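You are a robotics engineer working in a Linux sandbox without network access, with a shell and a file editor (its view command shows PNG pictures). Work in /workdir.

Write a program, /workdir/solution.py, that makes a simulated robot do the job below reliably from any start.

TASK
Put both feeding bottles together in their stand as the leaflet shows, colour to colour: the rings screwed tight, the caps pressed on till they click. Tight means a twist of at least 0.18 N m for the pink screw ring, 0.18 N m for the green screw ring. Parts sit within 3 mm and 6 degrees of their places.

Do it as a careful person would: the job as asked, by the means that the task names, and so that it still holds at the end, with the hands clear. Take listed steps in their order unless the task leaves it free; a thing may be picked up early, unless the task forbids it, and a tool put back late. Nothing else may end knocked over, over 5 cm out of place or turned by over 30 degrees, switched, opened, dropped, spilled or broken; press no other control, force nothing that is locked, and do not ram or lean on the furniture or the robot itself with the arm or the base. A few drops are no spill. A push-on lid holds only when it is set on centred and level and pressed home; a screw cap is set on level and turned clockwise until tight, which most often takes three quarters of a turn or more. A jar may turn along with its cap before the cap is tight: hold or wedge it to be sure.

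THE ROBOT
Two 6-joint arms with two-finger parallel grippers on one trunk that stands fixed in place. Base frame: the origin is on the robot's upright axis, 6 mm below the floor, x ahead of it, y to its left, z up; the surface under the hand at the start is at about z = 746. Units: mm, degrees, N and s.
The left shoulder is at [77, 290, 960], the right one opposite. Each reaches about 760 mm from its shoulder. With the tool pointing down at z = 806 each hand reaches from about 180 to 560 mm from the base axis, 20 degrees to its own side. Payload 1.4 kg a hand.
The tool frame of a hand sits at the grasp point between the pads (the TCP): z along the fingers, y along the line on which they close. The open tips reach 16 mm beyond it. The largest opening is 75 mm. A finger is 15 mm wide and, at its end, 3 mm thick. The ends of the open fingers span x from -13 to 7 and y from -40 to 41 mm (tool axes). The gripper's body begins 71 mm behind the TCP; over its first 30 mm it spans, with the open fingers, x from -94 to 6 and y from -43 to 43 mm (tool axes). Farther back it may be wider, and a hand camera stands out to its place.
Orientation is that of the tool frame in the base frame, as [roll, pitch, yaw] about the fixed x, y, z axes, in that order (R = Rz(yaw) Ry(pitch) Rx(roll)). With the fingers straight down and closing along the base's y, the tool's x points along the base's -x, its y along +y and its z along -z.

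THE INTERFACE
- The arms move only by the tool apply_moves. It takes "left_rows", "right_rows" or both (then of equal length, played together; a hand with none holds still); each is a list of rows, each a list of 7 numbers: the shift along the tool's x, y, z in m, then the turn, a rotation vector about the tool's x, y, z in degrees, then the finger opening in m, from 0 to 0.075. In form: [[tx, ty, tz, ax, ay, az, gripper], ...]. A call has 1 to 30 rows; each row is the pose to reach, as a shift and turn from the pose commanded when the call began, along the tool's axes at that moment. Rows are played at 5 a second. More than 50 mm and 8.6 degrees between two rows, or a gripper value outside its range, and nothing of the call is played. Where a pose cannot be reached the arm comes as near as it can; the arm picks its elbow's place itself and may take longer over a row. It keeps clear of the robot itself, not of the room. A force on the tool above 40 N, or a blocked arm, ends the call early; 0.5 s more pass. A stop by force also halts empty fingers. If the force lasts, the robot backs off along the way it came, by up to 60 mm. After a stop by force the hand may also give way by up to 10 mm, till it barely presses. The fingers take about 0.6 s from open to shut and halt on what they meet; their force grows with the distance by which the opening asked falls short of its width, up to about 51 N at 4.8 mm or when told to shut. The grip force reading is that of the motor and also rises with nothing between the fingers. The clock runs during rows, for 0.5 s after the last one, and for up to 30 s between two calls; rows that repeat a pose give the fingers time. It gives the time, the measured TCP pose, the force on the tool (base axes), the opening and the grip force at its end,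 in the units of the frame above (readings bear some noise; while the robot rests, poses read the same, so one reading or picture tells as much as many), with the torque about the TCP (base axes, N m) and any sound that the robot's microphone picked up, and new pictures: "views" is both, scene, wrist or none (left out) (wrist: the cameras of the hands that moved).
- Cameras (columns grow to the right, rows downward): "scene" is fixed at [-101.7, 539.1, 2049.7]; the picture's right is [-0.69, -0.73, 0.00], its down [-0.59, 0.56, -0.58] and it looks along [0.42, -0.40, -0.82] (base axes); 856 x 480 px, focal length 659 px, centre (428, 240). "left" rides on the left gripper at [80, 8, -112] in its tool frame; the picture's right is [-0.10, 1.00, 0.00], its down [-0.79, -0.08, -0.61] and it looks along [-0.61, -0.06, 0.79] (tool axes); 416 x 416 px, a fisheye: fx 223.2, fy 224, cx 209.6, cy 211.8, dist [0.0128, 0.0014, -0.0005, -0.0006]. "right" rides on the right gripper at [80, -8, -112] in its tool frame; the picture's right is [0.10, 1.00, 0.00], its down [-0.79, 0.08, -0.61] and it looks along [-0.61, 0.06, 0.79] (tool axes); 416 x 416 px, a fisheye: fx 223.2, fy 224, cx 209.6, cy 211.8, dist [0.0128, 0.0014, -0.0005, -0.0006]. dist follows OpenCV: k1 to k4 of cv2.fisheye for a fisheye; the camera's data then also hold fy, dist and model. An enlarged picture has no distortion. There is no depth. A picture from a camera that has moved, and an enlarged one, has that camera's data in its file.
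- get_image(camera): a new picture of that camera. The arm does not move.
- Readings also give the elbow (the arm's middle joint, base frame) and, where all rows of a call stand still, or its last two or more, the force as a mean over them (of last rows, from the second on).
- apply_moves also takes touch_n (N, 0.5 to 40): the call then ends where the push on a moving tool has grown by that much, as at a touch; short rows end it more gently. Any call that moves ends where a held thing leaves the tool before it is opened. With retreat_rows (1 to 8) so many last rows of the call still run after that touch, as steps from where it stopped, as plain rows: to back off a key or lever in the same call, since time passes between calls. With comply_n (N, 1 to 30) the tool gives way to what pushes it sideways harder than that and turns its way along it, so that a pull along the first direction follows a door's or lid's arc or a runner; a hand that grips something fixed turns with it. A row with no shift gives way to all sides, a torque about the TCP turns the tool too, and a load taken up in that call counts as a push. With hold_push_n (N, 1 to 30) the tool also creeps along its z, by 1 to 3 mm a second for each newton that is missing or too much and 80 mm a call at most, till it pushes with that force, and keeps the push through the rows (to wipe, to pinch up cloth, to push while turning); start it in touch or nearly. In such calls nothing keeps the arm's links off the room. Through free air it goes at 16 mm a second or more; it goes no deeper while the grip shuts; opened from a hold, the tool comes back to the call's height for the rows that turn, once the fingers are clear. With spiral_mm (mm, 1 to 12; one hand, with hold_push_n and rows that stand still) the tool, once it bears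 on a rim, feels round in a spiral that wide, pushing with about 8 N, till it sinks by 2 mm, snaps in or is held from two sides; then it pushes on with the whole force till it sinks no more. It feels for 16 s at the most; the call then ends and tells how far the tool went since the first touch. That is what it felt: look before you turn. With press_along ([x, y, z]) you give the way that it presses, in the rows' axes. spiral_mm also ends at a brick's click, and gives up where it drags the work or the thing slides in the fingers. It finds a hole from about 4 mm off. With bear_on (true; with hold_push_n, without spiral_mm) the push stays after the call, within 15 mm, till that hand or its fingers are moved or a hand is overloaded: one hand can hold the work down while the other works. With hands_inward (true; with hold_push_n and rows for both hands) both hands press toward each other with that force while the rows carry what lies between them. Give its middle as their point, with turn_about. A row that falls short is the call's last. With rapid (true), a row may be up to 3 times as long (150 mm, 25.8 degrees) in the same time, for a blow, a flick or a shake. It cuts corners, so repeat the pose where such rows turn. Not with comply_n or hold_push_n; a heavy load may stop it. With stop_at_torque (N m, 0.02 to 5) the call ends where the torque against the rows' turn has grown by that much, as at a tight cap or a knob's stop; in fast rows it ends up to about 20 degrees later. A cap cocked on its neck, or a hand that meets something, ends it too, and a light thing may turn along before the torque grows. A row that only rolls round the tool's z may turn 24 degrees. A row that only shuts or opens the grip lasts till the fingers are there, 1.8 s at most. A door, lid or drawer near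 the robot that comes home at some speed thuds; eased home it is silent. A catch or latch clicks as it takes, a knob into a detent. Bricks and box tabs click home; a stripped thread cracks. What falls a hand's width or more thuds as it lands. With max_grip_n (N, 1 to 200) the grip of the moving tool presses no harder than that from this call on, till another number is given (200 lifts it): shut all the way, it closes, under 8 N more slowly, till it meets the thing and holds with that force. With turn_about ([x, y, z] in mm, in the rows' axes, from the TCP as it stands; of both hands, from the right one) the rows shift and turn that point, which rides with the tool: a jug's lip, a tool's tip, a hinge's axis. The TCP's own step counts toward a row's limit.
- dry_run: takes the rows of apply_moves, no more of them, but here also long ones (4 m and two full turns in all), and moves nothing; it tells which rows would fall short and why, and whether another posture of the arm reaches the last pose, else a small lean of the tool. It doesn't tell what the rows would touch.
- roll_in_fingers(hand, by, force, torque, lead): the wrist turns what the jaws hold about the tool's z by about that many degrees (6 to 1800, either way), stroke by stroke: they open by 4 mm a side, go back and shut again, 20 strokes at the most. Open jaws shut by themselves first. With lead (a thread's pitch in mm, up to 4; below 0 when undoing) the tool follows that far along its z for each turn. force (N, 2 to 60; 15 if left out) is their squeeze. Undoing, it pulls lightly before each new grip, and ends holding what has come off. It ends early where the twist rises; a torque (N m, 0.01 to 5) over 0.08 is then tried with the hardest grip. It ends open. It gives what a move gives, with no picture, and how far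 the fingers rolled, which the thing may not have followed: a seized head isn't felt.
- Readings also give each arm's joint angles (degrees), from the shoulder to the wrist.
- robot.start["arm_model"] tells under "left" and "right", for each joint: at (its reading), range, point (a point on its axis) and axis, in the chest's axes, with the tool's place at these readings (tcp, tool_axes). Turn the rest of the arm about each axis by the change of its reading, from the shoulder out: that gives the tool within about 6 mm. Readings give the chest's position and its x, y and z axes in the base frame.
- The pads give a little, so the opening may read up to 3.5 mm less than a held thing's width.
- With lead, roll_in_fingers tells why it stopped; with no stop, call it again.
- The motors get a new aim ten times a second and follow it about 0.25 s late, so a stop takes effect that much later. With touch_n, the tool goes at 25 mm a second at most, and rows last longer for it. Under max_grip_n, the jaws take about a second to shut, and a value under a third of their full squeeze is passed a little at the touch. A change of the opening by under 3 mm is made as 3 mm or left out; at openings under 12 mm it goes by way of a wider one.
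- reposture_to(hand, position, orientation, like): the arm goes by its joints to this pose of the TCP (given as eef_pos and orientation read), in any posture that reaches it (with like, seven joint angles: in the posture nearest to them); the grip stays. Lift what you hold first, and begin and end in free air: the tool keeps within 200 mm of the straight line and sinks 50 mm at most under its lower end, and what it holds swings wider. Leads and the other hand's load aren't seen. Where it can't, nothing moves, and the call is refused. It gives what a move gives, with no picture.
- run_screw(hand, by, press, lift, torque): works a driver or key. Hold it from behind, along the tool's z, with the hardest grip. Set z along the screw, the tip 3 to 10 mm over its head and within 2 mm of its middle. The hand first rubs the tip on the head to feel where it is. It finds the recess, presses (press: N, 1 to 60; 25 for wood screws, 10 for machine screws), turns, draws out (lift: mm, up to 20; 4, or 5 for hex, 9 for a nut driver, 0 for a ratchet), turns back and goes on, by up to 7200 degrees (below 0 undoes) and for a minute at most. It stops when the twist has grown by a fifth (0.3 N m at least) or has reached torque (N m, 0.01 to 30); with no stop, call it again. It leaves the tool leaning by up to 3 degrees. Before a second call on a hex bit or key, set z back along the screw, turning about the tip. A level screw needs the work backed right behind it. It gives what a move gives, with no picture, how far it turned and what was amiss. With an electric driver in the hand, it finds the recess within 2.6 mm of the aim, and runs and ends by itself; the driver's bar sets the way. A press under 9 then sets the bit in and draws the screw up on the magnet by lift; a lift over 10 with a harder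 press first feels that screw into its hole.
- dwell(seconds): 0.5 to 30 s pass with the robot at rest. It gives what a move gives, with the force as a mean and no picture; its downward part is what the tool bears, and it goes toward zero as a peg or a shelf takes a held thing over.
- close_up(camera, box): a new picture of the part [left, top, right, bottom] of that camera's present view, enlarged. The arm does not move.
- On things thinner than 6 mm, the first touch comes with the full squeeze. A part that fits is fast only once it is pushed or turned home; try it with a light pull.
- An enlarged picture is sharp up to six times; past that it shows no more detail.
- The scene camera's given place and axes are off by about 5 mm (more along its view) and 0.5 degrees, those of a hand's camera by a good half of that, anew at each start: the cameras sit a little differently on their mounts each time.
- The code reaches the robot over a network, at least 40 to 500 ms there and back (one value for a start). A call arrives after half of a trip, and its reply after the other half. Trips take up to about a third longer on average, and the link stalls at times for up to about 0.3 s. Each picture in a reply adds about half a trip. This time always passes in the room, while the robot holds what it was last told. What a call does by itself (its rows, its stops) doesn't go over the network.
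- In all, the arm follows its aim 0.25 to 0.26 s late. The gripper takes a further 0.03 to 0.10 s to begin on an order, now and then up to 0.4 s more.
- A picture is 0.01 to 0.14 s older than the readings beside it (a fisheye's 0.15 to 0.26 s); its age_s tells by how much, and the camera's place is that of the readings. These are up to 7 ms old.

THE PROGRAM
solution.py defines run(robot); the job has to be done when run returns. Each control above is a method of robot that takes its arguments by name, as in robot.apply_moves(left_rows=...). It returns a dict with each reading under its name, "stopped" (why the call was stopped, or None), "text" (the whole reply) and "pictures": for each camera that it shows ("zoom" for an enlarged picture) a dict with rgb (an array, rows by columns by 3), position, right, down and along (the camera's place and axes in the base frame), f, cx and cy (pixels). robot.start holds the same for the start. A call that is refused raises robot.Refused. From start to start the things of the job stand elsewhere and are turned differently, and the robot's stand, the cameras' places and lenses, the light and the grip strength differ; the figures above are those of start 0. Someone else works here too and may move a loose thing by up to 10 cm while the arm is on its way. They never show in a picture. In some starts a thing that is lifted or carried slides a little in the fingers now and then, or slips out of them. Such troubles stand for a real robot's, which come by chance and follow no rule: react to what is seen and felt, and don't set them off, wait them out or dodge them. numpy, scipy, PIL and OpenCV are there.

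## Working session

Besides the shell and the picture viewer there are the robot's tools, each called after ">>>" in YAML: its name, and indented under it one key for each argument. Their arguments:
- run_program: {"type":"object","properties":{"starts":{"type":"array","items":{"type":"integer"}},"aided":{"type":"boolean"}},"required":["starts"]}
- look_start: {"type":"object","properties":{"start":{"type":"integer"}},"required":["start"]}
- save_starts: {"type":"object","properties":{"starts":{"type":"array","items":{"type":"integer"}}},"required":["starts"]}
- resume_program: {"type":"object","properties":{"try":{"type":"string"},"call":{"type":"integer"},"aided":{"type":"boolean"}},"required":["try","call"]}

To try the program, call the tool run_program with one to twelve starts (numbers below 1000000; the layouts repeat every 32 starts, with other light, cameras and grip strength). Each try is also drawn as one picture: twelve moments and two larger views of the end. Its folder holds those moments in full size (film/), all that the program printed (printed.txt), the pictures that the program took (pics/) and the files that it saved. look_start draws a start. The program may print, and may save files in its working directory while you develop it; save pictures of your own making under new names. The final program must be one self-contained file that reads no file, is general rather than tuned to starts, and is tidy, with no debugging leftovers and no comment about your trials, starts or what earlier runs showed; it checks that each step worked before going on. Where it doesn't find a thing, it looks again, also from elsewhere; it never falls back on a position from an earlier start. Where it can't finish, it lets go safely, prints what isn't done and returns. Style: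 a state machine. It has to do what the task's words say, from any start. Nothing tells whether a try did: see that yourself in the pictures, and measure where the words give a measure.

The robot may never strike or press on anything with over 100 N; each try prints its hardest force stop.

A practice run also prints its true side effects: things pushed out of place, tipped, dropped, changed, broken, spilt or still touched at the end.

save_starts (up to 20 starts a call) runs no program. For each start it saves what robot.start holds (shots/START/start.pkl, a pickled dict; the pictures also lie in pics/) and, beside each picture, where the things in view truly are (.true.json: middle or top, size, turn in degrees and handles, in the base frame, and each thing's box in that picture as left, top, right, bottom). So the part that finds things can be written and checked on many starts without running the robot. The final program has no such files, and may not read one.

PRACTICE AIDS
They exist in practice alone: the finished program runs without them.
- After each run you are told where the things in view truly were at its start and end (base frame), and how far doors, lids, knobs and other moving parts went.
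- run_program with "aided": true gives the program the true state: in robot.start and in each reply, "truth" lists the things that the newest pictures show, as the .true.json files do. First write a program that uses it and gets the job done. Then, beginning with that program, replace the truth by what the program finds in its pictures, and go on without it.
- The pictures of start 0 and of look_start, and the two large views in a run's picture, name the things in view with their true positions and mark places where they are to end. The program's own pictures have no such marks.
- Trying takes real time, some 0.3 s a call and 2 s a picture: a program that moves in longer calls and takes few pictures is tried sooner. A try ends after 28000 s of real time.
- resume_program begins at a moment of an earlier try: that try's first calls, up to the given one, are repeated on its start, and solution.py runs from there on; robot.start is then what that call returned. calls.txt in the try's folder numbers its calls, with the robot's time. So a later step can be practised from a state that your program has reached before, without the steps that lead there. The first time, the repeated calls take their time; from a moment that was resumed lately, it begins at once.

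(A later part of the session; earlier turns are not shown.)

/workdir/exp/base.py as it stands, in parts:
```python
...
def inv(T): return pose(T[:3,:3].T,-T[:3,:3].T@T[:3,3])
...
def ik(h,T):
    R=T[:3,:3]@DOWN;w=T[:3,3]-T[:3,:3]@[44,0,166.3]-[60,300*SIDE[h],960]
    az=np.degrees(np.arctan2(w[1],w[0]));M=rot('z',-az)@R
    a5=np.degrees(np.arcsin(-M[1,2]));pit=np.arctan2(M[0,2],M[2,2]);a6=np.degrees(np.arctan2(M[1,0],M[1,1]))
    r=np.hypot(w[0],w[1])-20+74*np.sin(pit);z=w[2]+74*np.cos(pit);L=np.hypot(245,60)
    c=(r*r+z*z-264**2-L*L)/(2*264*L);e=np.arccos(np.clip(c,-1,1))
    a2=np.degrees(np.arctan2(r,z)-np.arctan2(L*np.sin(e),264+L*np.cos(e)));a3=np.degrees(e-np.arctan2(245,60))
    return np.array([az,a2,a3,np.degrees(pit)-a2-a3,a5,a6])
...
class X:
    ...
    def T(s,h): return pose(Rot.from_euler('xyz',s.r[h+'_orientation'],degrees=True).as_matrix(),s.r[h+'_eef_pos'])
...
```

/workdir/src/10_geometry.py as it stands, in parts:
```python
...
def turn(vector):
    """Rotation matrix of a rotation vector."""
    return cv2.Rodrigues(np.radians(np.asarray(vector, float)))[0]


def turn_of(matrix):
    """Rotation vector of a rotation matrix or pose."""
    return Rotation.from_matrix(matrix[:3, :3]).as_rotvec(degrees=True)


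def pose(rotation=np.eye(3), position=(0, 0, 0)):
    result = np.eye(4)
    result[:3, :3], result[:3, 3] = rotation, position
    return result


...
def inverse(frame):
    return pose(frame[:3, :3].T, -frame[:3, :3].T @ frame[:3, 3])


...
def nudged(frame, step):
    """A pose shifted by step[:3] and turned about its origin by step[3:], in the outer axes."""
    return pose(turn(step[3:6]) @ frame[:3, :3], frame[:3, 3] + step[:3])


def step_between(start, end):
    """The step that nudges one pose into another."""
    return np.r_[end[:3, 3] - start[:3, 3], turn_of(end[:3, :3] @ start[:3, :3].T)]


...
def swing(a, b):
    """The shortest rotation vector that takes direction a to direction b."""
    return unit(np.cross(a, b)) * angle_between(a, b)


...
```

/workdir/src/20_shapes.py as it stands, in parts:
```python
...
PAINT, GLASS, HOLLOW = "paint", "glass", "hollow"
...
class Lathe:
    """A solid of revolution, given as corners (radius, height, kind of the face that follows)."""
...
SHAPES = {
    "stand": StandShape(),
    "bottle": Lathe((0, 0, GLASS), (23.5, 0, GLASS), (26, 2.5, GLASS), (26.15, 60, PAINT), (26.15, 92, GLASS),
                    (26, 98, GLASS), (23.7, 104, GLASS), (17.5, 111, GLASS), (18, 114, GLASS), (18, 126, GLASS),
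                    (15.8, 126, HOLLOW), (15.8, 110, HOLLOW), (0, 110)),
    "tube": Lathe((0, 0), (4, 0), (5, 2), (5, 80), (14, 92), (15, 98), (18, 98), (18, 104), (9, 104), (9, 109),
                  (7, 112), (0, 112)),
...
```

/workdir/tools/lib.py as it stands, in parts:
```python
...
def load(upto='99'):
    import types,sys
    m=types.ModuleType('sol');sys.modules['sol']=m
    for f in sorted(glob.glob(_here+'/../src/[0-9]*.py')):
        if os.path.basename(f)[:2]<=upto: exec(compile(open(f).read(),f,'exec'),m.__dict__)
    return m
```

```bash
cd /workdir && cat exp/e3.py tools/lib.py tools/campose.py; cat lay.txt | head -80
```

```text
def main(x):
    rng=np.random.default_rng(1);tr=things(x.r);sc=x.r['pictures']['scene']
    for h in SIDE:
        p=[250,SIDE[h]*480,980];jgo(x,h,tool(p,azim(h,p),0))
    for h in SIDE:
        n=0
        while n<22:
            p=np.array([rng.uniform(280,520),SIDE[h]*rng.uniform(-80,330),rng.uniform(910,1020)])
            T=tool(p,azim(h,p)+rng.uniform(-40,40),rng.uniform(-15,35),rng.uniform(-70,70)*(n%2))
            if not ok(h,T) or (T@[80,0,-112,1])[2]<930: continue
            try: r=jgo(x,h,T,hold=3,views='wrist')
            except x.robot.Refused: continue
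            n+=1
            c=r['pictures'][h]
            t=min([t for t in tr if 'leaf' not in t['name'] and 'block' not in t['name']],key=lambda t:np.linalg.norm(pix(c,t['centre'])[0]-[210,150]))
            zoom(x,h,c,t['centre'],max(t['size'])/2+45)
        T=tool([380,SIDE[h]*120,950],-30*SIDE[h],10);q=ik(h,T)
        for j in range(6):
            for s in (1,-1):
                jgo(x,h,fk(h,q+s*6*np.eye(6)[j]),hold=0);jgo(x,h,T,hold=3,views='wrist')
        p=[330,SIDE[h]*380,940];jgo(x,h,tool(p,azim(h,p),0))
        for g in (75,40,0,75):
            x.grip(h,g,3);r=x.call('close_up',camera=h,box=[130,120,290,280]);x.call('get_image',camera=h)
        p=[250,SIDE[h]*480,980];jgo(x,h,tool(p,azim(h,p),0))
import glob,os
_here=os.path.dirname(os.path.abspath(__file__))
def load(upto='99'):
    import types,sys
    m=types.ModuleType('sol');sys.modules['sol']=m
    for f in sorted(glob.glob(_here+'/../src/[0-9]*.py')):
        if os.path.basename(f)[:2]<=upto: exec(compile(open(f).read(),f,'exec'),m.__dict__)
    return m
# true camera pose of every hand picture from the true places; saves per-object fits
import sys,pickle;sys.path.insert(0,'tools');import lib;lib.load('30')
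from sol import *
np.set_printoptions(precision=2,suppress=True,linewidth=200)
def tint(rgb):
    uv=tints_of(rgb);m=(uv[...,0]<-.05)&(uv[...,1]>.18)&(uv[...,1]<.6)&(rgb[...,1]>40);t=np.median(uv[m],0)
    for _ in range(8): t=np.median(uv[norm(uv-t,axis=2)<.06],0)
    return t
def place(p): 
    R=np.array([p['right'],p['down'],p['along']]).T;u,_,v=np.linalg.svd(R);return pose(u@v,p['position'])
def truths(r):
    tr=r['truth'];tr=tr['things'] if isinstance(tr,dict) else tr;out=[]
    for t in tr:
        k=t['name'].split()[-1];c=t['name'].split()[0]
        if k in SHAPES: out.append([k,c,pose(turn(Z*t['yaw']) if k=='stand' else np.eye(3),np.array(t['centre'])-Z*SHAPES[k].height/2),np.array(t['centre'])])
    return out
def draw(pic,fits,k=2):
    im=cv2.resize(pic.rgb[...,::-1].astype(np.uint8),None,fx=k,fy=k)
    for f in fits:
        if hasattr(f,'debug'):
            for u,a in zip(*f.debug[:2]): cv2.circle(im,tuple(np.int32(((u+.5)*k-.5)*16)),14,(0,255,255) if a else (0,0,255),-1,16,4)
            cv2.putText(im,'%.2f %.2f'%(f.support,f.seen),tuple(np.int32(f.debug[0].mean(0)*k)),0,.45,(255,255,255))
    return im
if __name__=='__main__':
  for run in sys.argv[1:]:
    log=pickle.load(open(run+'/log.pkl','rb'));TR=[t for t in truths(log[0][2])]
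    tn={h:tint(next(r['pictures'][h]['rgb'] for n,k,r in log[1:] if h in r.get('pictures',{}))) for h in('left','right')}
    sc=log[0][2]['pictures']['scene'];out=[];ims=[];tube={}
    for i,(n,k,r) in enumerate(log):
        if 'left_eef_pos' in r: last=r
        for c,p in r.get('pictures',{}).items():
            h=k.get('camera',c)
            if h=='scene' or i==0: continue
            pic=Picture(p,place(p),tn[h]);fits=[]
            for j,(kind,col,T,cen) in enumerate(TR):
                if not pic.shows(pic.project(cen)) or (cen-pic.place[:3,3])@pic.place[:3,2]<0: continue
                if kind=='tube':
                    G=lambda a:pose(turn(Z*a)@turn(Y*82.3),cen)@shift(-56*Z)
                    f=max((fit_shape(pic,SHAPES[kind],col,G(a),[14,14,14,3,3,12]) for a in ([tube[j]] if j in tube else range(0,360,20))),key=lambda f:f.support*f.seen)
                    if f.support*f.seen>.8: tube[j]=heading(f.pose[:3,2])
                else: f=fit_shape(pic,SHAPES[kind],col,T,[14,14,14,4,4,4])
                fits.append(f)
                if f.support>.75 and f.seen>.7: out.append(dict(i=i,h=h,zoom=c=='zoom',j=j,kind=kind,fit=f,place=pic.place,read={a:b for a,b in last.items() if a.startswith(h)},t=last['time_s']))
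            if i<30: ims.append(draw(pic,fits))
    pickle.dump((TR,out),open(run+'/fits.pkl','wb'));print(run,len(out))
    cv2.imwrite('view/a.png',cv2.resize(np.vstack([np.hstack(ims[k:k+4]) for k in (4,12,16)]),None,fx=.6,fy=.6,interpolation=cv2.INTER_AREA))
== start 0 [310.1, 118.4, 973.5] [259.0, -462.0, 969.4] [-101.7  539.1 2049.7] 659.4 12
    amber teat [435.0, -333.0, 766.0] [36.0, 36.0, 40.0] 52.0 0 [746.0, 786.0]
    amber teat [640.0, -29.0, 766.0] [36.0, 36.0, 40.0] -127.0 0 [746.0, 786.0]
    beech bottle stand [494.0, -19.0, 764.0] [200.0, 92.0, 36.0] -14.0 0 [746.0, 782.0]
    blue vent tube [459.0, 196.0, 758.0] [36.0, 36.0, 112.0] -9.0 82 [725.0, 791.0]
    blue vent tube [796.0, 297.0, 758.0] [36.0, 36.0, 112.0] -18.0 82 [729.0, 786.0]
    green feeding bottle [482.0, 308.0, 809.0] [52.0, 52.0, 126.0] -80.0 0 [746.0, 872.0]
    green screw ring [324.0, -398.0, 757.0] [49.0, 49.0, 24.0] 0.0 0 [746.0, 769.0]
    green teat cap [490.0, -210.0, 771.0] [50.0, 50.0, 50.0] 109.0 0 [746.0, 796.0]
    pink feeding bottle [630.0, -409.0, 809.0] [52.0, 52.0, 126.0] -101.0 0 [746.0, 872.0]
    pink screw ring [617.0, 103.0, 757.0] [49.0, 49.0, 24.0] -167.0 0 [746.0, 769.0]
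    pink teat cap [339.0, -196.0, 771.0] [50.0, 50.0, 50.0] -123.0 0 [746.0, 796.0]
    white draining block [620.0, 244.0, 764.0] [120.0, 56.0, 36.0] -98.0 0 [746.0, 782.0]
== start 1 [289.0, 166.2, 994.9] [311.9, -112.8, 974.0] [ 216.8 -736.2 1408.8] 479.4 12
    amber teat [297.0, -225.0, 768.0] [36.0, 36.0, 40.0] 158.0 0 [748.0, 788.0]
    amber teat [611.0, 199.0, 768.0] [36.0, 36.0, 40.0] -104.0 0 [748.0, 788.0]
    beech bottle stand [485.0, 131.0, 766.0] [200.0, 92.0, 36.0] -70.0 0 [748.0, 784.0]
    blue vent tube [289.0, 142.0, 760.0] [36.0, 36.0, 112.0] 13.0 82 [732.0, 789.0]
    blue vent tube [588.0, 275.0, 760.0] [36.0, 36.0, 112.0] 96.0 82 [732.0, 789.0]
    green feeding bottle [333.0, -70.0, 811.0] [52.0, 52.0, 126.0] 133.0 0 [748.0, 874.0]
    green screw ring [315.0, -366.0, 760.0] [49.0, 49.0, 24.0] 110.0 0 [748.0, 772.0]
    green teat cap [510.0, -356.0, 773.0] [50.0, 50.0, 50.0] -33.0 0 [748.0, 798.0]
    pink feeding bottle [469.0, -57.0, 811.0] [52.0, 52.0, 126.0] -161.0 0 [748.0, 874.0]
    pink screw ring [356.0, 311.0, 760.0] [49.0, 49.0, 24.0] 42.0 0 [748.0, 772.0]
    pink teat cap [445.0, -143.0, 773.0] [50.0, 50.0, 50.0] -79.0 0 [748.0, 798.0]
    white draining block [535.0, 349.0, 766.0] [120.0, 56.0, 36.0] -89.0 0 [748.0, 784.0]
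== start 2 [251.2, 474.0, 969.6] [269.4, -446.3, 968.2] [ 247.8  789.8 1969.2] 659.4 11
    amber teat [467.0, 217.0, 764.0] [36.0, 36.0, 40.0] -91.0 0 [744.0, 784.0]
    amber teat [563.0, -138.0, 764.0] [36.0, 36.0, 40.0] -97.0 0 [744.0, 784.0]
    beech bottle stand [533.0, 84.0, 762.0] [200.0, 92.0, 36.0] 7.0 0 [744.0, 780.0]
    blue vent tube [464.0, 324.0, 756.0] [36.0, 36.0, 112.0] -56.0 82 [728.0, 785.0]
    blue vent tube [740.0, 268.0, 757.0] [36.0, 36.0, 112.0] -157.0 82 [727.0, 786.0]
    green feeding bottle [627.0, -66.0, 807.0] [52.0, 52.0, 126.0] 18.0 0 [744.0, 870.0]
    green screw ring [324.0, -386.0, 756.0] [49.0, 49.0, 24.0] 86.0 0 [744.0, 768.0]
    green teat cap [492.0, -274.0, 769.0] [50.0, 50.0, 50.0] 73.0 0 [744.0, 794.0]
    pink feeding bottle [290.0, -87.0, 807.0] [52.0, 52.0, 126.0] -93.0 0 [744.0, 870.0]
    pink screw ring [381.0, -30.0, 756.0] [49.0, 49.0, 24.0] 95.0 0 [744.0, 768.0]
    pink teat cap [478.0, -96.0, 769.0] [50.0, 50.0, 50.0] 175.0 0 [744.0, 794.0]
== start 3 [313.9, 110.3, 973.7] [242.8, -486.3, 1011.8] [-837.3  937.2 2332.6] 659.4 12
    amber teat [416.0, 171.0, 767.0] [36.0, 36.0, 40.0] -179.0 0 [747.0, 787.0]
    amber teat [719.0, -236.0, 767.0] [36.0, 36.0, 40.0] -134.0 0 [747.0, 787.0]
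    beech bottle stand [570.0, -186.0, 765.0] [200.0, 92.0, 36.0] -68.0 0 [747.0, 783.0]
    blue vent tube [462.0, 12.0, 759.0] [36.0, 36.0, 112.0] 65.0 82 [728.0, 791.0]
    blue vent tube [627.0, 83.0, 759.0] [36.0, 36.0, 112.0] 75.0 82 [730.0, 789.0]
    green feeding bottle [339.0, 235.0, 810.0] [52.0, 52.0, 126.0] -24.0 0 [747.0, 873.0]
    green screw ring [468.0, -286.0, 759.0] [49.0, 49.0, 24.0] 80.0 0 [747.0, 770.0]
    green teat cap [583.0, -395.0, 772.0] [50.0, 50.0, 50.0] -61.0 0 [747.0, 797.0]
    pink feeding bottle [382.0, -58.0, 810.0] [52.0, 52.0, 126.0] 1.0 0 [747.0, 873.0]
    pink screw ring [459.0, 249.0, 759.0] [49.0, 49.0, 24.0] -170.0 0 [747.0, 770.0]
    pink teat cap [382.0, -148.0, 772.0] [50.0, 50.0, 50.0] -24.0 0 [747.0, 797.0]
    white draining block [549.0, 285.0, 765.0] [120.0, 56.0, 36.0] -81.0 0 [747.0, 783.0]
== start 4 [327.6, 225.6, 974.6] [274.6, -440.8, 971.7] [ 100.6 -489.1 1715.4] 659.4 12
    amber teat [459.0, 90.0, 770.0] [36.0, 36.0, 40.0] -152.0 0 [750.0, 790.0]
    amber teat [635.0, 291.0, 770.0] [36.0, 36.0, 40.0] 156.0 0 [750.0, 790.0]
    beech bottle stand [553.0, -49.0, 768.0] [200.0, 92.0, 36.0] -93.0 0 [750.0, 786.0]
    blue vent tube [367.0, 361.0, 762.0] [36.0, 36.0, 112.0] -149.0 82 [733.0, 791.0]
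    blue vent tube [587.0, 132.0, 762.0] [36.0, 36.0, 112.0] -67.0 82 [733.0, 791.0]
    green feeding bottle [471.0, 192.0, 813.0] [52.0, 52.0, 126.0] 109.0 0 [750.0, 876.0]
    green screw ring [620.0, -217.0, 762.0] [49.0, 49.0, 24.0] 25.0 0 [750.0, 773.0]
    green teat cap [477.0, -273.0, 775.0] [50.0, 50.0, 50.0] 177.0 0 [750.0, 800.0]
    pink feeding bottle [326.0, 3.0, 813.0] [52.0, 52.0, 126.0] -142.0 0 [750.0, 876.0]
    pink screw ring [347.0, 161.0, 762.0] [49.0, 49.0, 24.0] -128.0 0 [750.0, 773.0]
    pink teat cap [375.0, -164.0, 775.0] [50.0, 50.0, 50.0] 167.0 0 [750.0, 800.0]
    white draining block [543.0, 357.0, 768.0] [120.0, 56.0, 36.0] -92.0 0 [750.0, 786.0]
== start 5 [336.3, 210.7, 971.9] [284.6, -433.1, 1017.8] [-951.6 1299.2 2350.6] 659.4 13
    amber teat [444.0, -305.0, 766.0] [36.0, 36.0, 40.0] -135.0 0 [746.0, 786.0]
    amber teat [506.0, 87.0, 766.0] [36.0, 36.0, 40.0] -15.0 0 [746.0, 786.0]
    beech bottle stand [343.0, 1.0, 764.0] [200.0, 92.0, 36.0] 104.0 0 [746.0, 782.0]
    blue vent tube [240.0, 556.0, 758.0] [36.0, 36.0, 112.0] 80.0 82 [730.0, 787.0]
    blue vent tube [470.0, 298.0, 758.0] [36.0, 36.0, 112.0] 43.0 82 [730.0, 787.0]
    green feeding bottle [457.0, 433.0, 809.0] [52.0, 52.0, 126.0] -176.0 0 [746.0, 872.0]
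    green screw ring [563.0, -165.0, 758.0] [49.0, 49.0, 24.0] 66.0 0 [746.0, 770.0]
    green teat cap [424.0, -190.0, 771.0] [50.0, 50.0, 50.0] -78.0 0 [746.0, 796.0]
    leaflet [675.0, 274.0, 879.0] [420.0, 193.0, 265.0] -82.0 0 [746.0, 1012.0]
    pink feeding bottle [531.0, -44.0, 809.0] [52.0, 52.0, 126.0] 34.0 0 [746.0, 872.0]
    pink screw ring [294.0, 293.0, 758.0] [49.0, 49.0, 24.0] 11.0 0 [746.0, 770.0]
    pink teat cap [264.0, -186.0, 771.0] [50.0, 50.0, 50.0] 27.0 0 [746.0, 796.0]
    white draining block [388.0, 407.0, 764.0] [120.0, 56.0, 36.0] -79.0 0 [746.0, 782.0]
== start 6 [261.8, 459.8, 1013.3] [300.0, -141.7, 1011.4] [ 202.4 -983.6 1666.2] 659.4 12
    amber teat [575.0, 239.0, 759.0] [36.0, 36.0, 40.0] -13.0 0 [739.0, 779.0]
```

View /workdir/start0/pics/000_scene.png

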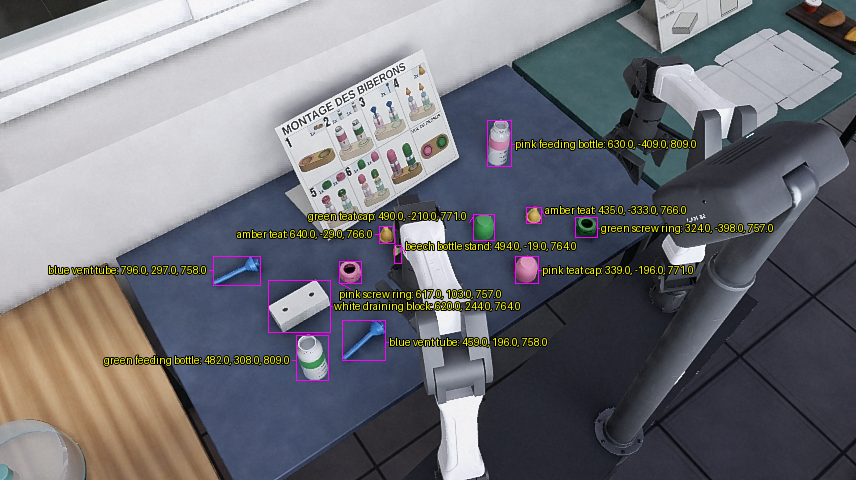

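View /workdir/start0/pics/000_left.png

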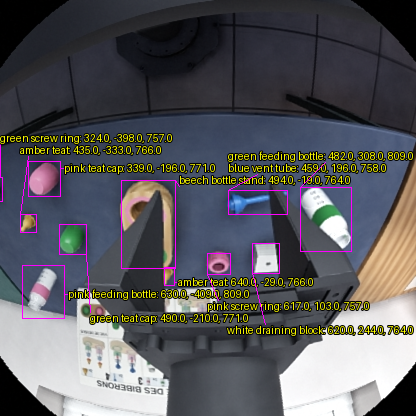

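View /workdir/view/lay.png

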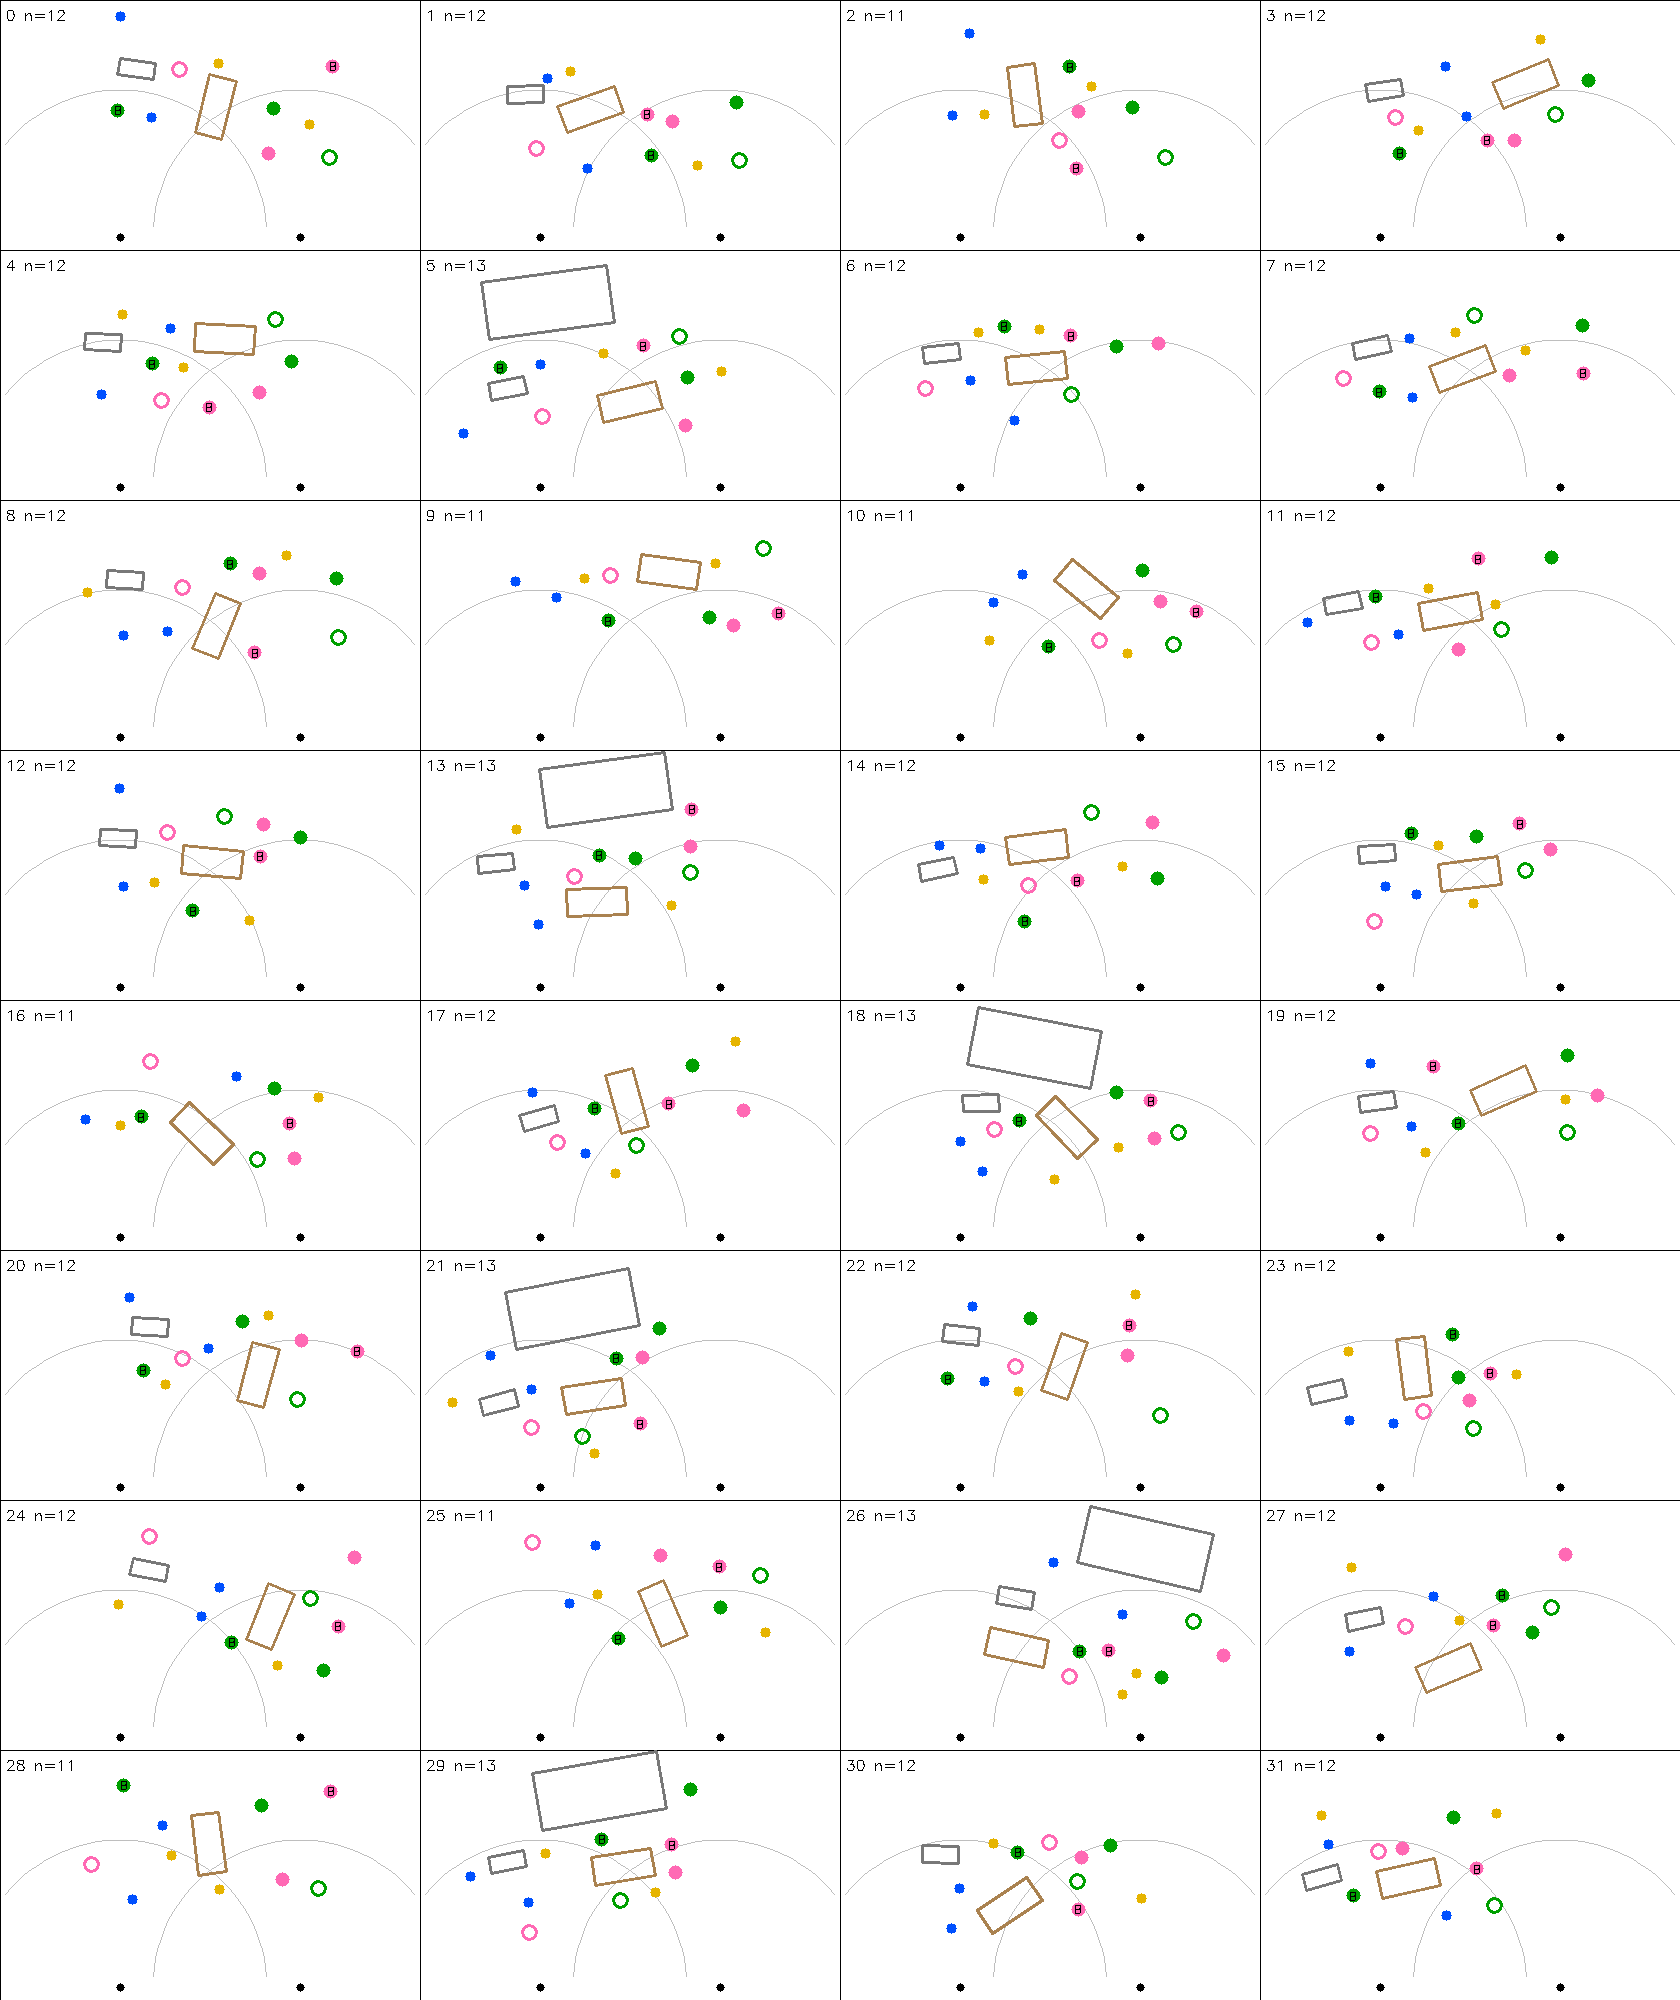

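```bash
cd /workdir && export OMP_NUM_THREADS=1 OPENBLAS_NUM_THREADS=1 && python3 - <<'E'
s=open('src/20_shapes.py').read()
a=s.index('    "tube": Lathe');
s=s[:a]+'''    "tube": Lathe((0, 0), (3.8, 0), (5, 2), (5, 80), (14.6, 92), (15, 98), (18, 98), (18, 104), (9.5, 104),
                  (9.2, 108.7), (7.6, 112), (0, 112)),
    "teat": Lathe((0, 0), (18, 0), (18, 2.6), (13.7, 2.6), (13.2, 13.5), (12.6, 15.5), (10.5, 20.9), (5.9, 26.7),
                  (5.5, 30.6), (6, 34.9), (4.5, 38.8), (0, 40)),
    "ring": Lathe((19, 20.5, HOLLOW), (19, 0), (24.4, 0), (24.4, 16.2), (22, 16.2), (22, 21.8), (20.8, 23.5),
                  (14, 23.5, HOLLOW), (14, 20.5, HOLLOW), (19, 20.5)),
    "cap": Lathe((0, 0), (25, 0), (25, 28.4), (22.6, 40.3), (17.2, 48.9), (0, 50)),
}

'''
open('src/20_shapes.py','w').write(s)
E
time python3 tools/campose.py runs/007_start4 runs/007_start7 runs/007_start12 runs/007_start15
cat > tools/ba0.py <<'E'
# per-picture true camera poses (free), then look at joint errors
import sys,pickle;sys.path.insert(0,'tools');import lib;lib.load('30')
from sol import *
sys.path.insert(0,'exp');import base as B
from scipy.optimize import least_squares
np.set_printoptions(precision=2,suppress=True,linewidth=200)
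def root(W):
    e,v=np.linalg.eigh((W+W.T)/2);return (v*np.sqrt(np.maximum(e,0))).T
def resid(o,cam,P):
    # P true object pose; express in read frame
    G=o['place']@inverse(cam)@P;F=o['fit'].pose
    if o['kind']=='stand': r=turn_of(G[:3,:3]@F[:3,:3].T)
    else: r=swing(F[:3,2],G[:3,2])
    return o['L']@np.r_[G[:3,3]-F[:3,3],r]
def num(f,n):
    r=f(np.zeros(n));return r,np.array([(f(np.eye(n)[i]*1e-3)-r)/1e-3 for i in range(n)]).T
if __name__=='__main__':
 for run in sys.argv[1:]:
  TR,obs=pickle.load(open(run+'/fits.pkl','rb'))
  obs=[o for o in obs if o['kind']!='tube']
  for o in obs: o['L']=root(o['fit'].weight);o['key']=(o['h'],o['t'])
  keys=sorted({o['key'] for o in obs});keys=[k for k in keys if len({o['j'] for o in obs if o['key']==k})>=4]
  obs=[o for o in obs if o['key'] in keys]
  cams={k:next(o['place'] for o in obs if o['key']==k).copy() for k in keys};P=[t[2].copy() for t in TR]
  N=6*len(keys)+4*len(P)
  for it in range(6):
    H=np.eye(N)*1e-6;g=np.zeros(N);chi=[]
    for o in obs:
        a=6*keys.index(o['key']);b=6*len(keys)+4*o['j'];idx=np.r_[a:a+6,b:b+4]
        r,J=num(lambda d:resid(o,nudged(cams[o['key']],d[:6]),nudged(P[o['j']],np.r_[d[6:9],0,0,d[9]])),10)
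        w=1/(1+r@r/60) if it>1 else 1;H[np.ix_(idx,idx)]+=w*J.T@J;g[idx]+=w*J.T@r;chi.append(r@r);o['chi']=r@r
    for j in range(len(P)):
        b=6*len(keys)+4*j;d=step_between(TR[j][2],P[j])[[0,1,2,5]];H[b:b+4,b:b+4]+=np.eye(4)*100;g[b:b+4]+=d*100
    d=-np.linalg.solve(H,g)
    for n,k in enumerate(keys): cams[k]=nudged(cams[k],d[6*n:6*n+6])
    for j in range(len(P)): b=6*len(keys)+4*j;P[j]=nudged(P[j],np.r_[d[b:b+3],0,0,d[b+3]])
  print(run,len(keys),'chi med',{(k,z):round(np.median([o['chi'] for o in obs if o['kind']==k and o['zoom']==z] or [0])) for k in SHAPES for z in (0,1)})
  print([(TR[j][0],np.round(step_between(TR[j][2],P[j])[:3],1).tolist()) for j in range(len(P))])
  C=np.linalg.inv(H);out=[]
  for n,k in enumerate(keys):
      o=next(o for o in obs if o['key']==k);out.append(dict(h=k[0],i=o['i'],read=o['read'],place=o['place'],cam=cams[k],cov=C[6*n:6*n+6,6*n:6*n+6]))
  print('sd',np.median([np.sqrt(np.diag(o['cov'])) for o in out],0))
  pickle.dump(out,open(run+'/cams.pkl','wb'))
E
time python3 tools/ba0.py runs/007_start*
```

```text
runs/007_start4 499
runs/007_start7 489
runs/007_start12 503
runs/007_start15 537
runs/007_start12 65 chi med {('stand', 0): 6, ('stand', 1): 5, ('bottle', 0): 4, ('bottle', 1): 3, ('tube', 0): 0, ('tube', 1): 0, ('teat', 0): 2, ('teat', 1): 6, ('ring', 0): 3, ('ring', 1): 3, ('cap', 0): 2, ('cap', 1): 8}
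[('stand', [0.1, 0.2, -0.1]), ('bottle', [0.1, -0.4, 0.0]), ('tube', [0.0, 0.0, 0.0]), ('teat', [-0.4, 0.2, 0.3]), ('bottle', [-0.1, -0.3, 0.0]), ('tube', [0.0, 0.0, 0.0]), ('teat', [0.0, -0.1, -0.0]), ('ring', [0.0, -0.2, -0.1]), ('cap', [-0.3, 0.0, -0.1]), ('ring', [0.4, 0.2, -0.0]), ('cap', [0.0, 0.3, -0.1])]
sd [0.47 0.42 0.39 0.06 0.07 0.04]
runs/007_start15 64 chi med {('stand', 0): 7, ('stand', 1): 6, ('bottle', 0): 3, ('bottle', 1): 4, ('tube', 0): 0, ('tube', 1): 0, ('teat', 0): 2, ('teat', 1): 7, ('ring', 0): 2, ('ring', 1): 4, ('cap', 0): 1, ('cap', 1): 9}
[('stand', [0.1, -0.1, -0.1]), ('bottle', [-0.0, -0.1, 0.1]), ('tube', [0.0, 0.0, 0.0]), ('teat', [-0.2, -0.5, 0.3]), ('bottle', [0.2, 0.2, 0.1]), ('tube', [0.0, 0.0, 0.0]), ('teat', [-0.1, 0.1, -0.1]), ('ring', [0.0, 0.2, -0.0]), ('cap', [-0.0, 0.2, -0.1]), ('ring', [0.1, 0.0, 0.2]), ('cap', [0.1, -0.0, -0.3])]
sd [0.63 0.46 0.46 0.07 0.11 0.04]
runs/007_start4 62 chi med {('stand', 0): 14, ('stand', 1): 5, ('bottle', 0): 7, ('bottle', 1): 6, ('tube', 0): 0, ('tube', 1): 0, ('teat', 0): 3, ('teat', 1): 5, ('ring', 0): 6, ('ring', 1): 4, ('cap', 0): 2, ('cap', 1): 4}
[('stand', [0.3, -0.1, 0.1]), ('bottle', [0.0, 0.1, 0.4]), ('tube', [0.0, 0.0, 0.0]), ('teat', [-0.3, -0.1, 0.1]), ('bottle', [-0.0, 0.2, -0.1]), ('tube', [0.0, 0.0, 0.0]), ('teat', [-0.0, -0.1, -0.2]), ('ring', [-0.0, -0.4, 0.1]), ('cap', [0.4, 0.2, -0.2]), ('ring', [-0.0, -0.2, -0.1]), ('cap', [-0.3, 0.4, -0.2])]
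sd [0.37 0.3  0.32 0.05 0.07 0.03]
runs/007_start7 58 chi med {('stand', 0): 10, ('stand', 1): 7, ('bottle', 0): 2, ('bottle', 1): 2, ('tube', 0): 0, ('tube', 1): 0, ('teat', 0): 2, ('teat', 1): 11, ('ring', 0): 3, ('ring', 1): 3, ('cap', 0): 2, ('cap', 1): 6}
[('stand', [0.0, 0.2, -0.0]), ('bottle', [0.2, 0.0, 0.2]), ('tube', [0.0, 0.0, 0.0]), ('teat', [-0.3, -0.3, -0.1]), ('bottle', [0.0, -0.0, 0.1]), ('tube', [0.0, 0.0, 0.0]), ('teat', [0.2, -0.3, -0.1]), ('ring', [-0.1, 0.2, 0.0]), ('cap', [0.2, 0.2, -0.1]), ('ring', [-0.3, -0.0, 0.0]), ('cap', [0.1, 0.0, -0.1])]
sd [0.51 0.42 0.52 0.06 0.1  0.04]
real	0m35.376s
user	0m35.203s
sys	0m0.228s

real	0m7.354s
user	0m7.256s
sys	0m0.080s
```

```bash
cd /workdir && export OMP_NUM_THREADS=1 OPENBLAS_NUM_THREADS=1 && cat > tools/ba1.py <<'E'
import sys;sys.path.insert(0,'tools')
from ba0 import *
from scipy.spatial.transform import Rotation as Rot
def TT(r,h): return pose(Rot.from_euler('xyz',r[h+'_orientation'],degrees=True).as_matrix(),r[h+'_eef_pos'])
if __name__=='__main__':
 for run in sys.argv[1:]:
  D=pickle.load(open(run+'/cams.pkl','rb'))
  for h in ('left','right'):
    d=[o for o in D if o['h']==h]
    M=[inverse(TT(o['read'],h))@o['place'] for o in d];print(run,h,np.mean([m[:3,3] for m in M],0),np.mean([turn_of(m) for m in M],0),np.std([turn_of(m) for m in M],0))
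    M=pose(turn(np.mean([turn_of(m) for m in M],0)),np.mean([m[:3,3] for m in M],0))
    for o in d:
        q=B.ik(h,o['place']@inverse(M));qt=B.ik(h,o['cam']@inverse(M))
        print('%3d'%o['i'],np.round(q).astype(int),qt-q,step_between(o['place']@inverse(M),o['cam']@inverse(M)))
E
python3 tools/ba1.py runs/007_start12
```

```text
runs/007_start12 left [  80.45    7.92 -111.45] [-28.44 -31.43  91.76] [0.04 0.04 0.03]
  5 [-25  37 -34 -21 -13 -31] [ 0.03 -1.51  2.37 -1.41 -0.91 -1.94] [-2.23 -0.33  0.97 -0.66 -0.79 -2.05]
  7 [-12  26  -6 -13  -1  -3] [ 0.59 -0.65  0.78 -0.93 -2.18 -2.93] [ 0.49 -1.03 -0.36 -2.69 -0.34 -2.02]
  9 [-39  26 -17 -14  -3  43] [ 0.59 -0.75  1.34 -0.87 -1.57 -2.68] [-1.65  2.42 -0.31 -1.33  0.5  -2.2 ]
 11 [-44  49 -57  -8   5  22] [ 0.66 -1.58  3.14 -1.8  -2.02 -2.57] [-0.52  2.54 -0.77 -0.95  0.79 -2.37]
 13 [-28   2  18 -31 -11   8] [ 0.14 -0.84  0.79 -0.36 -1.46 -2.3 ] [-2.9  -0.45  0.92 -1.29 -0.3  -2.36]
 15 [ -6  10   4 -10  -3  18] [ 0.69 -1.    0.84 -0.84 -2.28 -2.95] [-0.85 -1.22  1.3  -2.57 -0.96 -2.1 ]
 17 [-55  22 -16 -29  14  24] [ 0.55 -0.81  1.46 -0.83 -2.03 -2.78] [-1.73  2.69 -1.92 -0.08  0.86 -2.75]
 19 [-55  30 -23 -31  10  18] [ 0.23 -0.79  1.64 -0.95 -1.68 -2.69] [-2.58  1.75 -2.14 -0.    0.54 -2.89]
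 21 [-19  50 -58  -8 -12  17] [ 0.33 -1.15  1.86 -1.02 -1.47 -2.64] [-1.23  1.    1.84 -0.99 -0.58 -2.55]
 23 [ -1  23 -11 -31  -9 -19] [ 0.65 -1.11  1.54 -0.78 -2.3  -2.76] [-2.38  0.03  0.8  -1.25 -0.84 -2.69]
 25 [-27  -4  25 -36   5   9] [ 0.77 -0.88  0.85 -0.39 -2.14 -2.85] [-2.46  0.82 -0.17 -1.28  0.38 -2.53]
 27 [-40  52 -56 -16  -1  -5] [ 0.75 -2.09  4.27 -2.47 -1.77 -2.72] [ 0.88  3.94 -1.51 -0.81  0.18 -2.41]
 29 [ -9  24 -16 -15  -1 -26] [ 0.64 -0.67  0.93 -0.6  -2.09 -2.79] [-0.38  0.03 -0.41 -1.75 -0.17 -2.39]
 31 [-52  34 -22 -14  -1 -14] [ 0.69 -0.29  0.77 -0.81 -2.   -2.66] [ 1.12 -0.15 -1.84 -1.51  1.24 -2.04]
 35 [ -9  17   3 -29   3  21] [ 0.93 -0.85  0.89 -0.41 -2.19 -2.69] [-2.64  1.48  1.24 -1.79 -0.02 -2.06]
 37 [-32  14  10 -28   3  86] [ 0.55 -0.88  1.   -0.67 -1.5  -2.65] [-3.4   1.11  1.41 -1.33  0.29 -2.21]
 39 [-16  29 -21 -14   0 -14] [ 0.43 -0.76  0.91 -0.61 -1.81 -2.56] [-0.72 -0.35  0.62 -1.61 -0.06 -2.3 ]
 41 [  3  -7  17 -26  -1 -25] [ 0.77 -0.89  0.39  0.14 -2.04 -2.9 ] [-1.74 -0.45  1.62 -1.14 -0.54 -2.57]
 43 [-29   0  32 -66  -1  -1] [ 0.76 -1.08  1.18 -0.54 -2.1  -2.94] [-2.52  2.3   0.36 -0.34 -0.45 -2.85]
 45 [-14  16  11 -32  -1  -6] [ 0.53 -0.87  0.87 -0.61 -2.15 -2.65] [-1.24 -1.04  0.83 -2.03 -0.25 -2.29]
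 48 [-29  20  -4 -28  -1  -1] [ 0.75 -0.92  1.27 -0.83 -2.03 -2.7 ] [-1.24  1.75  0.   -1.56  0.2  -2.29]
 50 [-30  20  -4 -27  -1  -1] [ 0.33 -0.9   1.15 -0.72 -2.   -2.63] [-2.46 -0.55  0.44 -1.54  0.24 -2.64]
 52 [-30  23  -4 -27  -1  -1] [ 0.43 -0.7   1.17 -0.82 -2.04 -2.74] [-1.92 -0.16 -0.79 -1.61  0.41 -2.59]
 54 [-30  20  -4 -27  -1  -1] [ 0.3  -0.81  0.96 -0.55 -1.94 -2.56] [-2.37 -0.68  0.74 -1.46  0.27 -2.59]
 56 [-30  21  -4 -27  -1  -1] [ 0.44 -0.84  1.13 -0.7  -2.06 -2.76] [-2.14 -0.03  0.19 -1.56  0.3  -2.66]
 58 [-30  21  -6 -27  -1  -1] [ 0.34 -0.92  1.13 -0.69 -1.95 -2.62] [-2.33 -0.33  0.67 -1.43  0.17 -2.65]
 60 [-30  20  -6 -25  -1  -1] [ 0.37 -0.78  0.98 -0.59 -2.01 -2.65] [-2.13 -0.49  0.45 -1.54  0.31 -2.61]
 62 [-30  20  -6 -28  -1  -1] [ 0.44 -0.84  1.06 -0.69 -2.03 -2.7 ] [-1.82 -0.05  0.52 -1.47  0.19 -2.65]
 64 [-30  21  -6 -27   1  -1] [ 0.4  -0.87  1.08 -0.7  -1.6  -2.67] [-1.4   0.76  0.51 -1.1   0.07 -2.55]
 66 [-30  20  -6 -27  -1  -1] [ 0.32 -0.83  1.02 -0.65 -2.   -2.6 ] [-2.25 -0.75  0.66 -1.49  0.19 -2.65]
 68 [-30  20  -6 -27  -1   0] [ 0.43 -0.88  1.16 -0.77 -2.07 -2.59] [-2.08 -0.26  0.33 -1.56  0.21 -2.55]
 70 [-30  21  -6 -27  -1  -1] [ 0.42 -0.94  1.23 -0.78 -2.07 -2.7 ] [-2.25 -0.11  0.36 -1.54  0.2  -2.66]
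runs/007_start12 right [  80.68   -8.01 -111.94] [-30.53 -27.75  81.11] [0.03 0.04 0.03]
 85 [ 49  10   6 -39  -3  -8] [ 0.09  0.78 -0.53  0.99 -0.4   1.66] [ 0.17 -2.57 -2.86 -1.67  0.11  1.47]
 89 [ -2  -7  22 -27   3  19] [1.07 0.02 0.39 0.16 0.02 0.42] [-2.06  4.43 -1.86 -0.05  0.55  1.48]
 91 [ 29  17   7 -24   1 -29] [ 0.17  1.04 -1.38  0.9  -0.19  1.49] [ 1.94  0.37  0.34 -0.43  0.39  1.66]
 93 [ 53  28 -10 -25   1   2] [-0.11  0.85 -1.    1.45 -0.4   1.55] [ 1.24 -3.45 -0.82 -1.38  0.32  1.39]
 95 [ -3  26 -10 -39  17 -33] [ 0.66  0.8  -1.26  1.39 -0.59  1.14] [-1.02  2.89 -1.53 -0.94  0.63  1.44]
 97 [ 44  27  -7 -21   1   6] [ 0.17  0.33 -0.29  0.44 -0.42  1.23] [ 0.34 -1.18 -0.53 -0.64  0.04  1.4 ]
 99 [ 44  32 -29 -19   4 -47] [-0.04  2.05 -3.28  2.53 -0.78  1.78] [ 2.89 -2.12 -1.45 -1.72  0.03  1.47]
103 [ 37  20  -1 -22   3 -23] [ 0.4   1.24 -1.42  1.35 -0.59  1.56] [ 0.2  -0.46 -0.87 -1.18  0.49  1.93]
105 [ 15  47 -41 -15  -3 -29] [ 0.06  3.59 -6.29  4.14  0.47  1.86] [ 2.05  1.14 -0.49 -0.19  1.53  1.96]
107 [ 21  12  20 -52   8  78] [-0.24  0.22  0.07  1.02 -0.22  1.71] [-2.51 -3.65 -2.68 -1.11  0.74  1.28]
109 [ 28  15  -1 -21   1   1] [ 0.15  0.66 -0.86  1.07 -0.06  1.46] [-0.44 -0.74  0.29 -0.6   0.64  1.59]
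111 [ 37  36 -28 -22   9  45] [-0.32  0.34 -0.35  1.26 -0.2   1.77] [-0.07 -5.1  -1.36 -1.07  0.43  1.34]
113 [ 60  19   8 -54 -17 -27] [-0.24  1.19 -0.48  0.62 -0.3   2.11] [ 2.51 -3.72 -6.43 -2.28 -0.06  1.43]
115 [ 30  20 -13  -7   0  23] [ 0.78 -0.23  0.53 -0.03 -0.5   0.89] [-2.37  1.24 -0.6  -0.57 -0.01  1.66]
117 [ 46  27 -17 -18   0   2] [-0.02  0.93 -1.17  1.5  -0.53  1.7 ] [ 1.07 -3.22 -0.6  -1.44  0.36  1.59]
119 [ 11   4  19 -30   5   7] [ 0.87  0.47 -0.48  0.83 -0.25  0.83] [-1.9   2.52  0.02 -0.49  0.67  1.66]
121 [ 35  10   9 -30   3   8] [ 0.09  0.53 -0.63  1.04 -0.14  1.32] [-0.62 -1.56 -0.   -0.81  0.51  1.36]
123 [ 41  15   2 -22   1  30] [-0.09  0.38 -0.41  0.91 -0.05  1.47] [-0.06 -2.17  0.   -0.67  0.53  1.37]
125 [  3  15   5 -39  15  35] [ 0.57 -0.01  0.18  0.68 -0.18  1.05] [-3.49  2.52 -1.46 -0.52  0.56  1.47]
127 [ 29  20  -3 -16   0 -41] [ 0.05  1.25 -1.69  1.02 -0.19  1.58] [ 2.56  0.08  0.27 -0.41  0.42  1.64]
130 [ 30  21  -4 -26   0   0] [ 0.45  0.65 -0.82  1.17 -0.2   1.37] [-1.83  0.31 -0.16 -0.84  0.66  1.77]
132 [ 29  20  -4 -26   0   0] [ 0.17  0.75 -1.05  1.33 -0.22  1.29] [-0.7  -1.04  0.18 -0.87  0.7   1.41]
134 [ 29  23  -5 -26   0   0] [ 0.15  0.92 -1.07  1.3  -0.22  1.33] [-0.46 -1.08 -0.68 -0.88  0.81  1.44]
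136 [ 29  21  -5 -26   0   0] [ 0.22  0.68 -0.92  1.27 -0.27  1.28] [-1.01 -1.03  0.06 -0.91  0.66  1.43]
138 [ 29  21  -4 -26   0   0] [ 0.19  0.78 -0.97  1.25 -0.25  1.34] [-0.7  -1.01 -0.27 -0.89  0.71  1.48]
140 [ 29  21  -6 -26   0   0] [ 0.27  0.76 -1.01  1.26 -0.27  1.31] [-0.86 -0.54 -0.13 -0.92  0.64  1.51]
142 [ 29  21  -6 -25   0   0] [ 0.19  0.76 -1.    1.3  -0.25  1.32] [-0.77 -1.07 -0.11 -0.92  0.69  1.45]
144 [ 29  21  -6 -28   0   0] [ 0.14  0.71 -0.96  1.22 -0.26  1.39] [-0.49 -1.29 -0.26 -0.96  0.58  1.44]
146 [ 29  21  -6 -27   1   0] [ 0.21  0.72 -0.93  1.19 -0.17  1.29] [-0.88 -0.59 -0.37 -0.83  0.63  1.44]
148 [ 29  21  -6 -27  -1   0] [ 0.19  0.78 -1.01  1.28 -0.41  1.35] [-0.46 -1.36 -0.31 -1.1   0.62  1.43]
150 [ 29  21  -6 -27  -1   1] [ 0.1   0.71 -0.91  1.21 -0.37  1.58] [-0.23 -1.99 -0.29 -1.08  0.58  1.58]
152 [ 29  21  -6 -27  -1   0] [ 0.13  0.76 -1.01  1.25 -0.42  1.36] [-0.16 -1.71 -0.23 -1.09  0.56  1.38]
161 [-16  14   9 -24  -1   0] [ 1.11  0.42 -0.43  0.61  0.18  0.68] [1.03 5.55 0.02 0.33 0.54 1.79]
```

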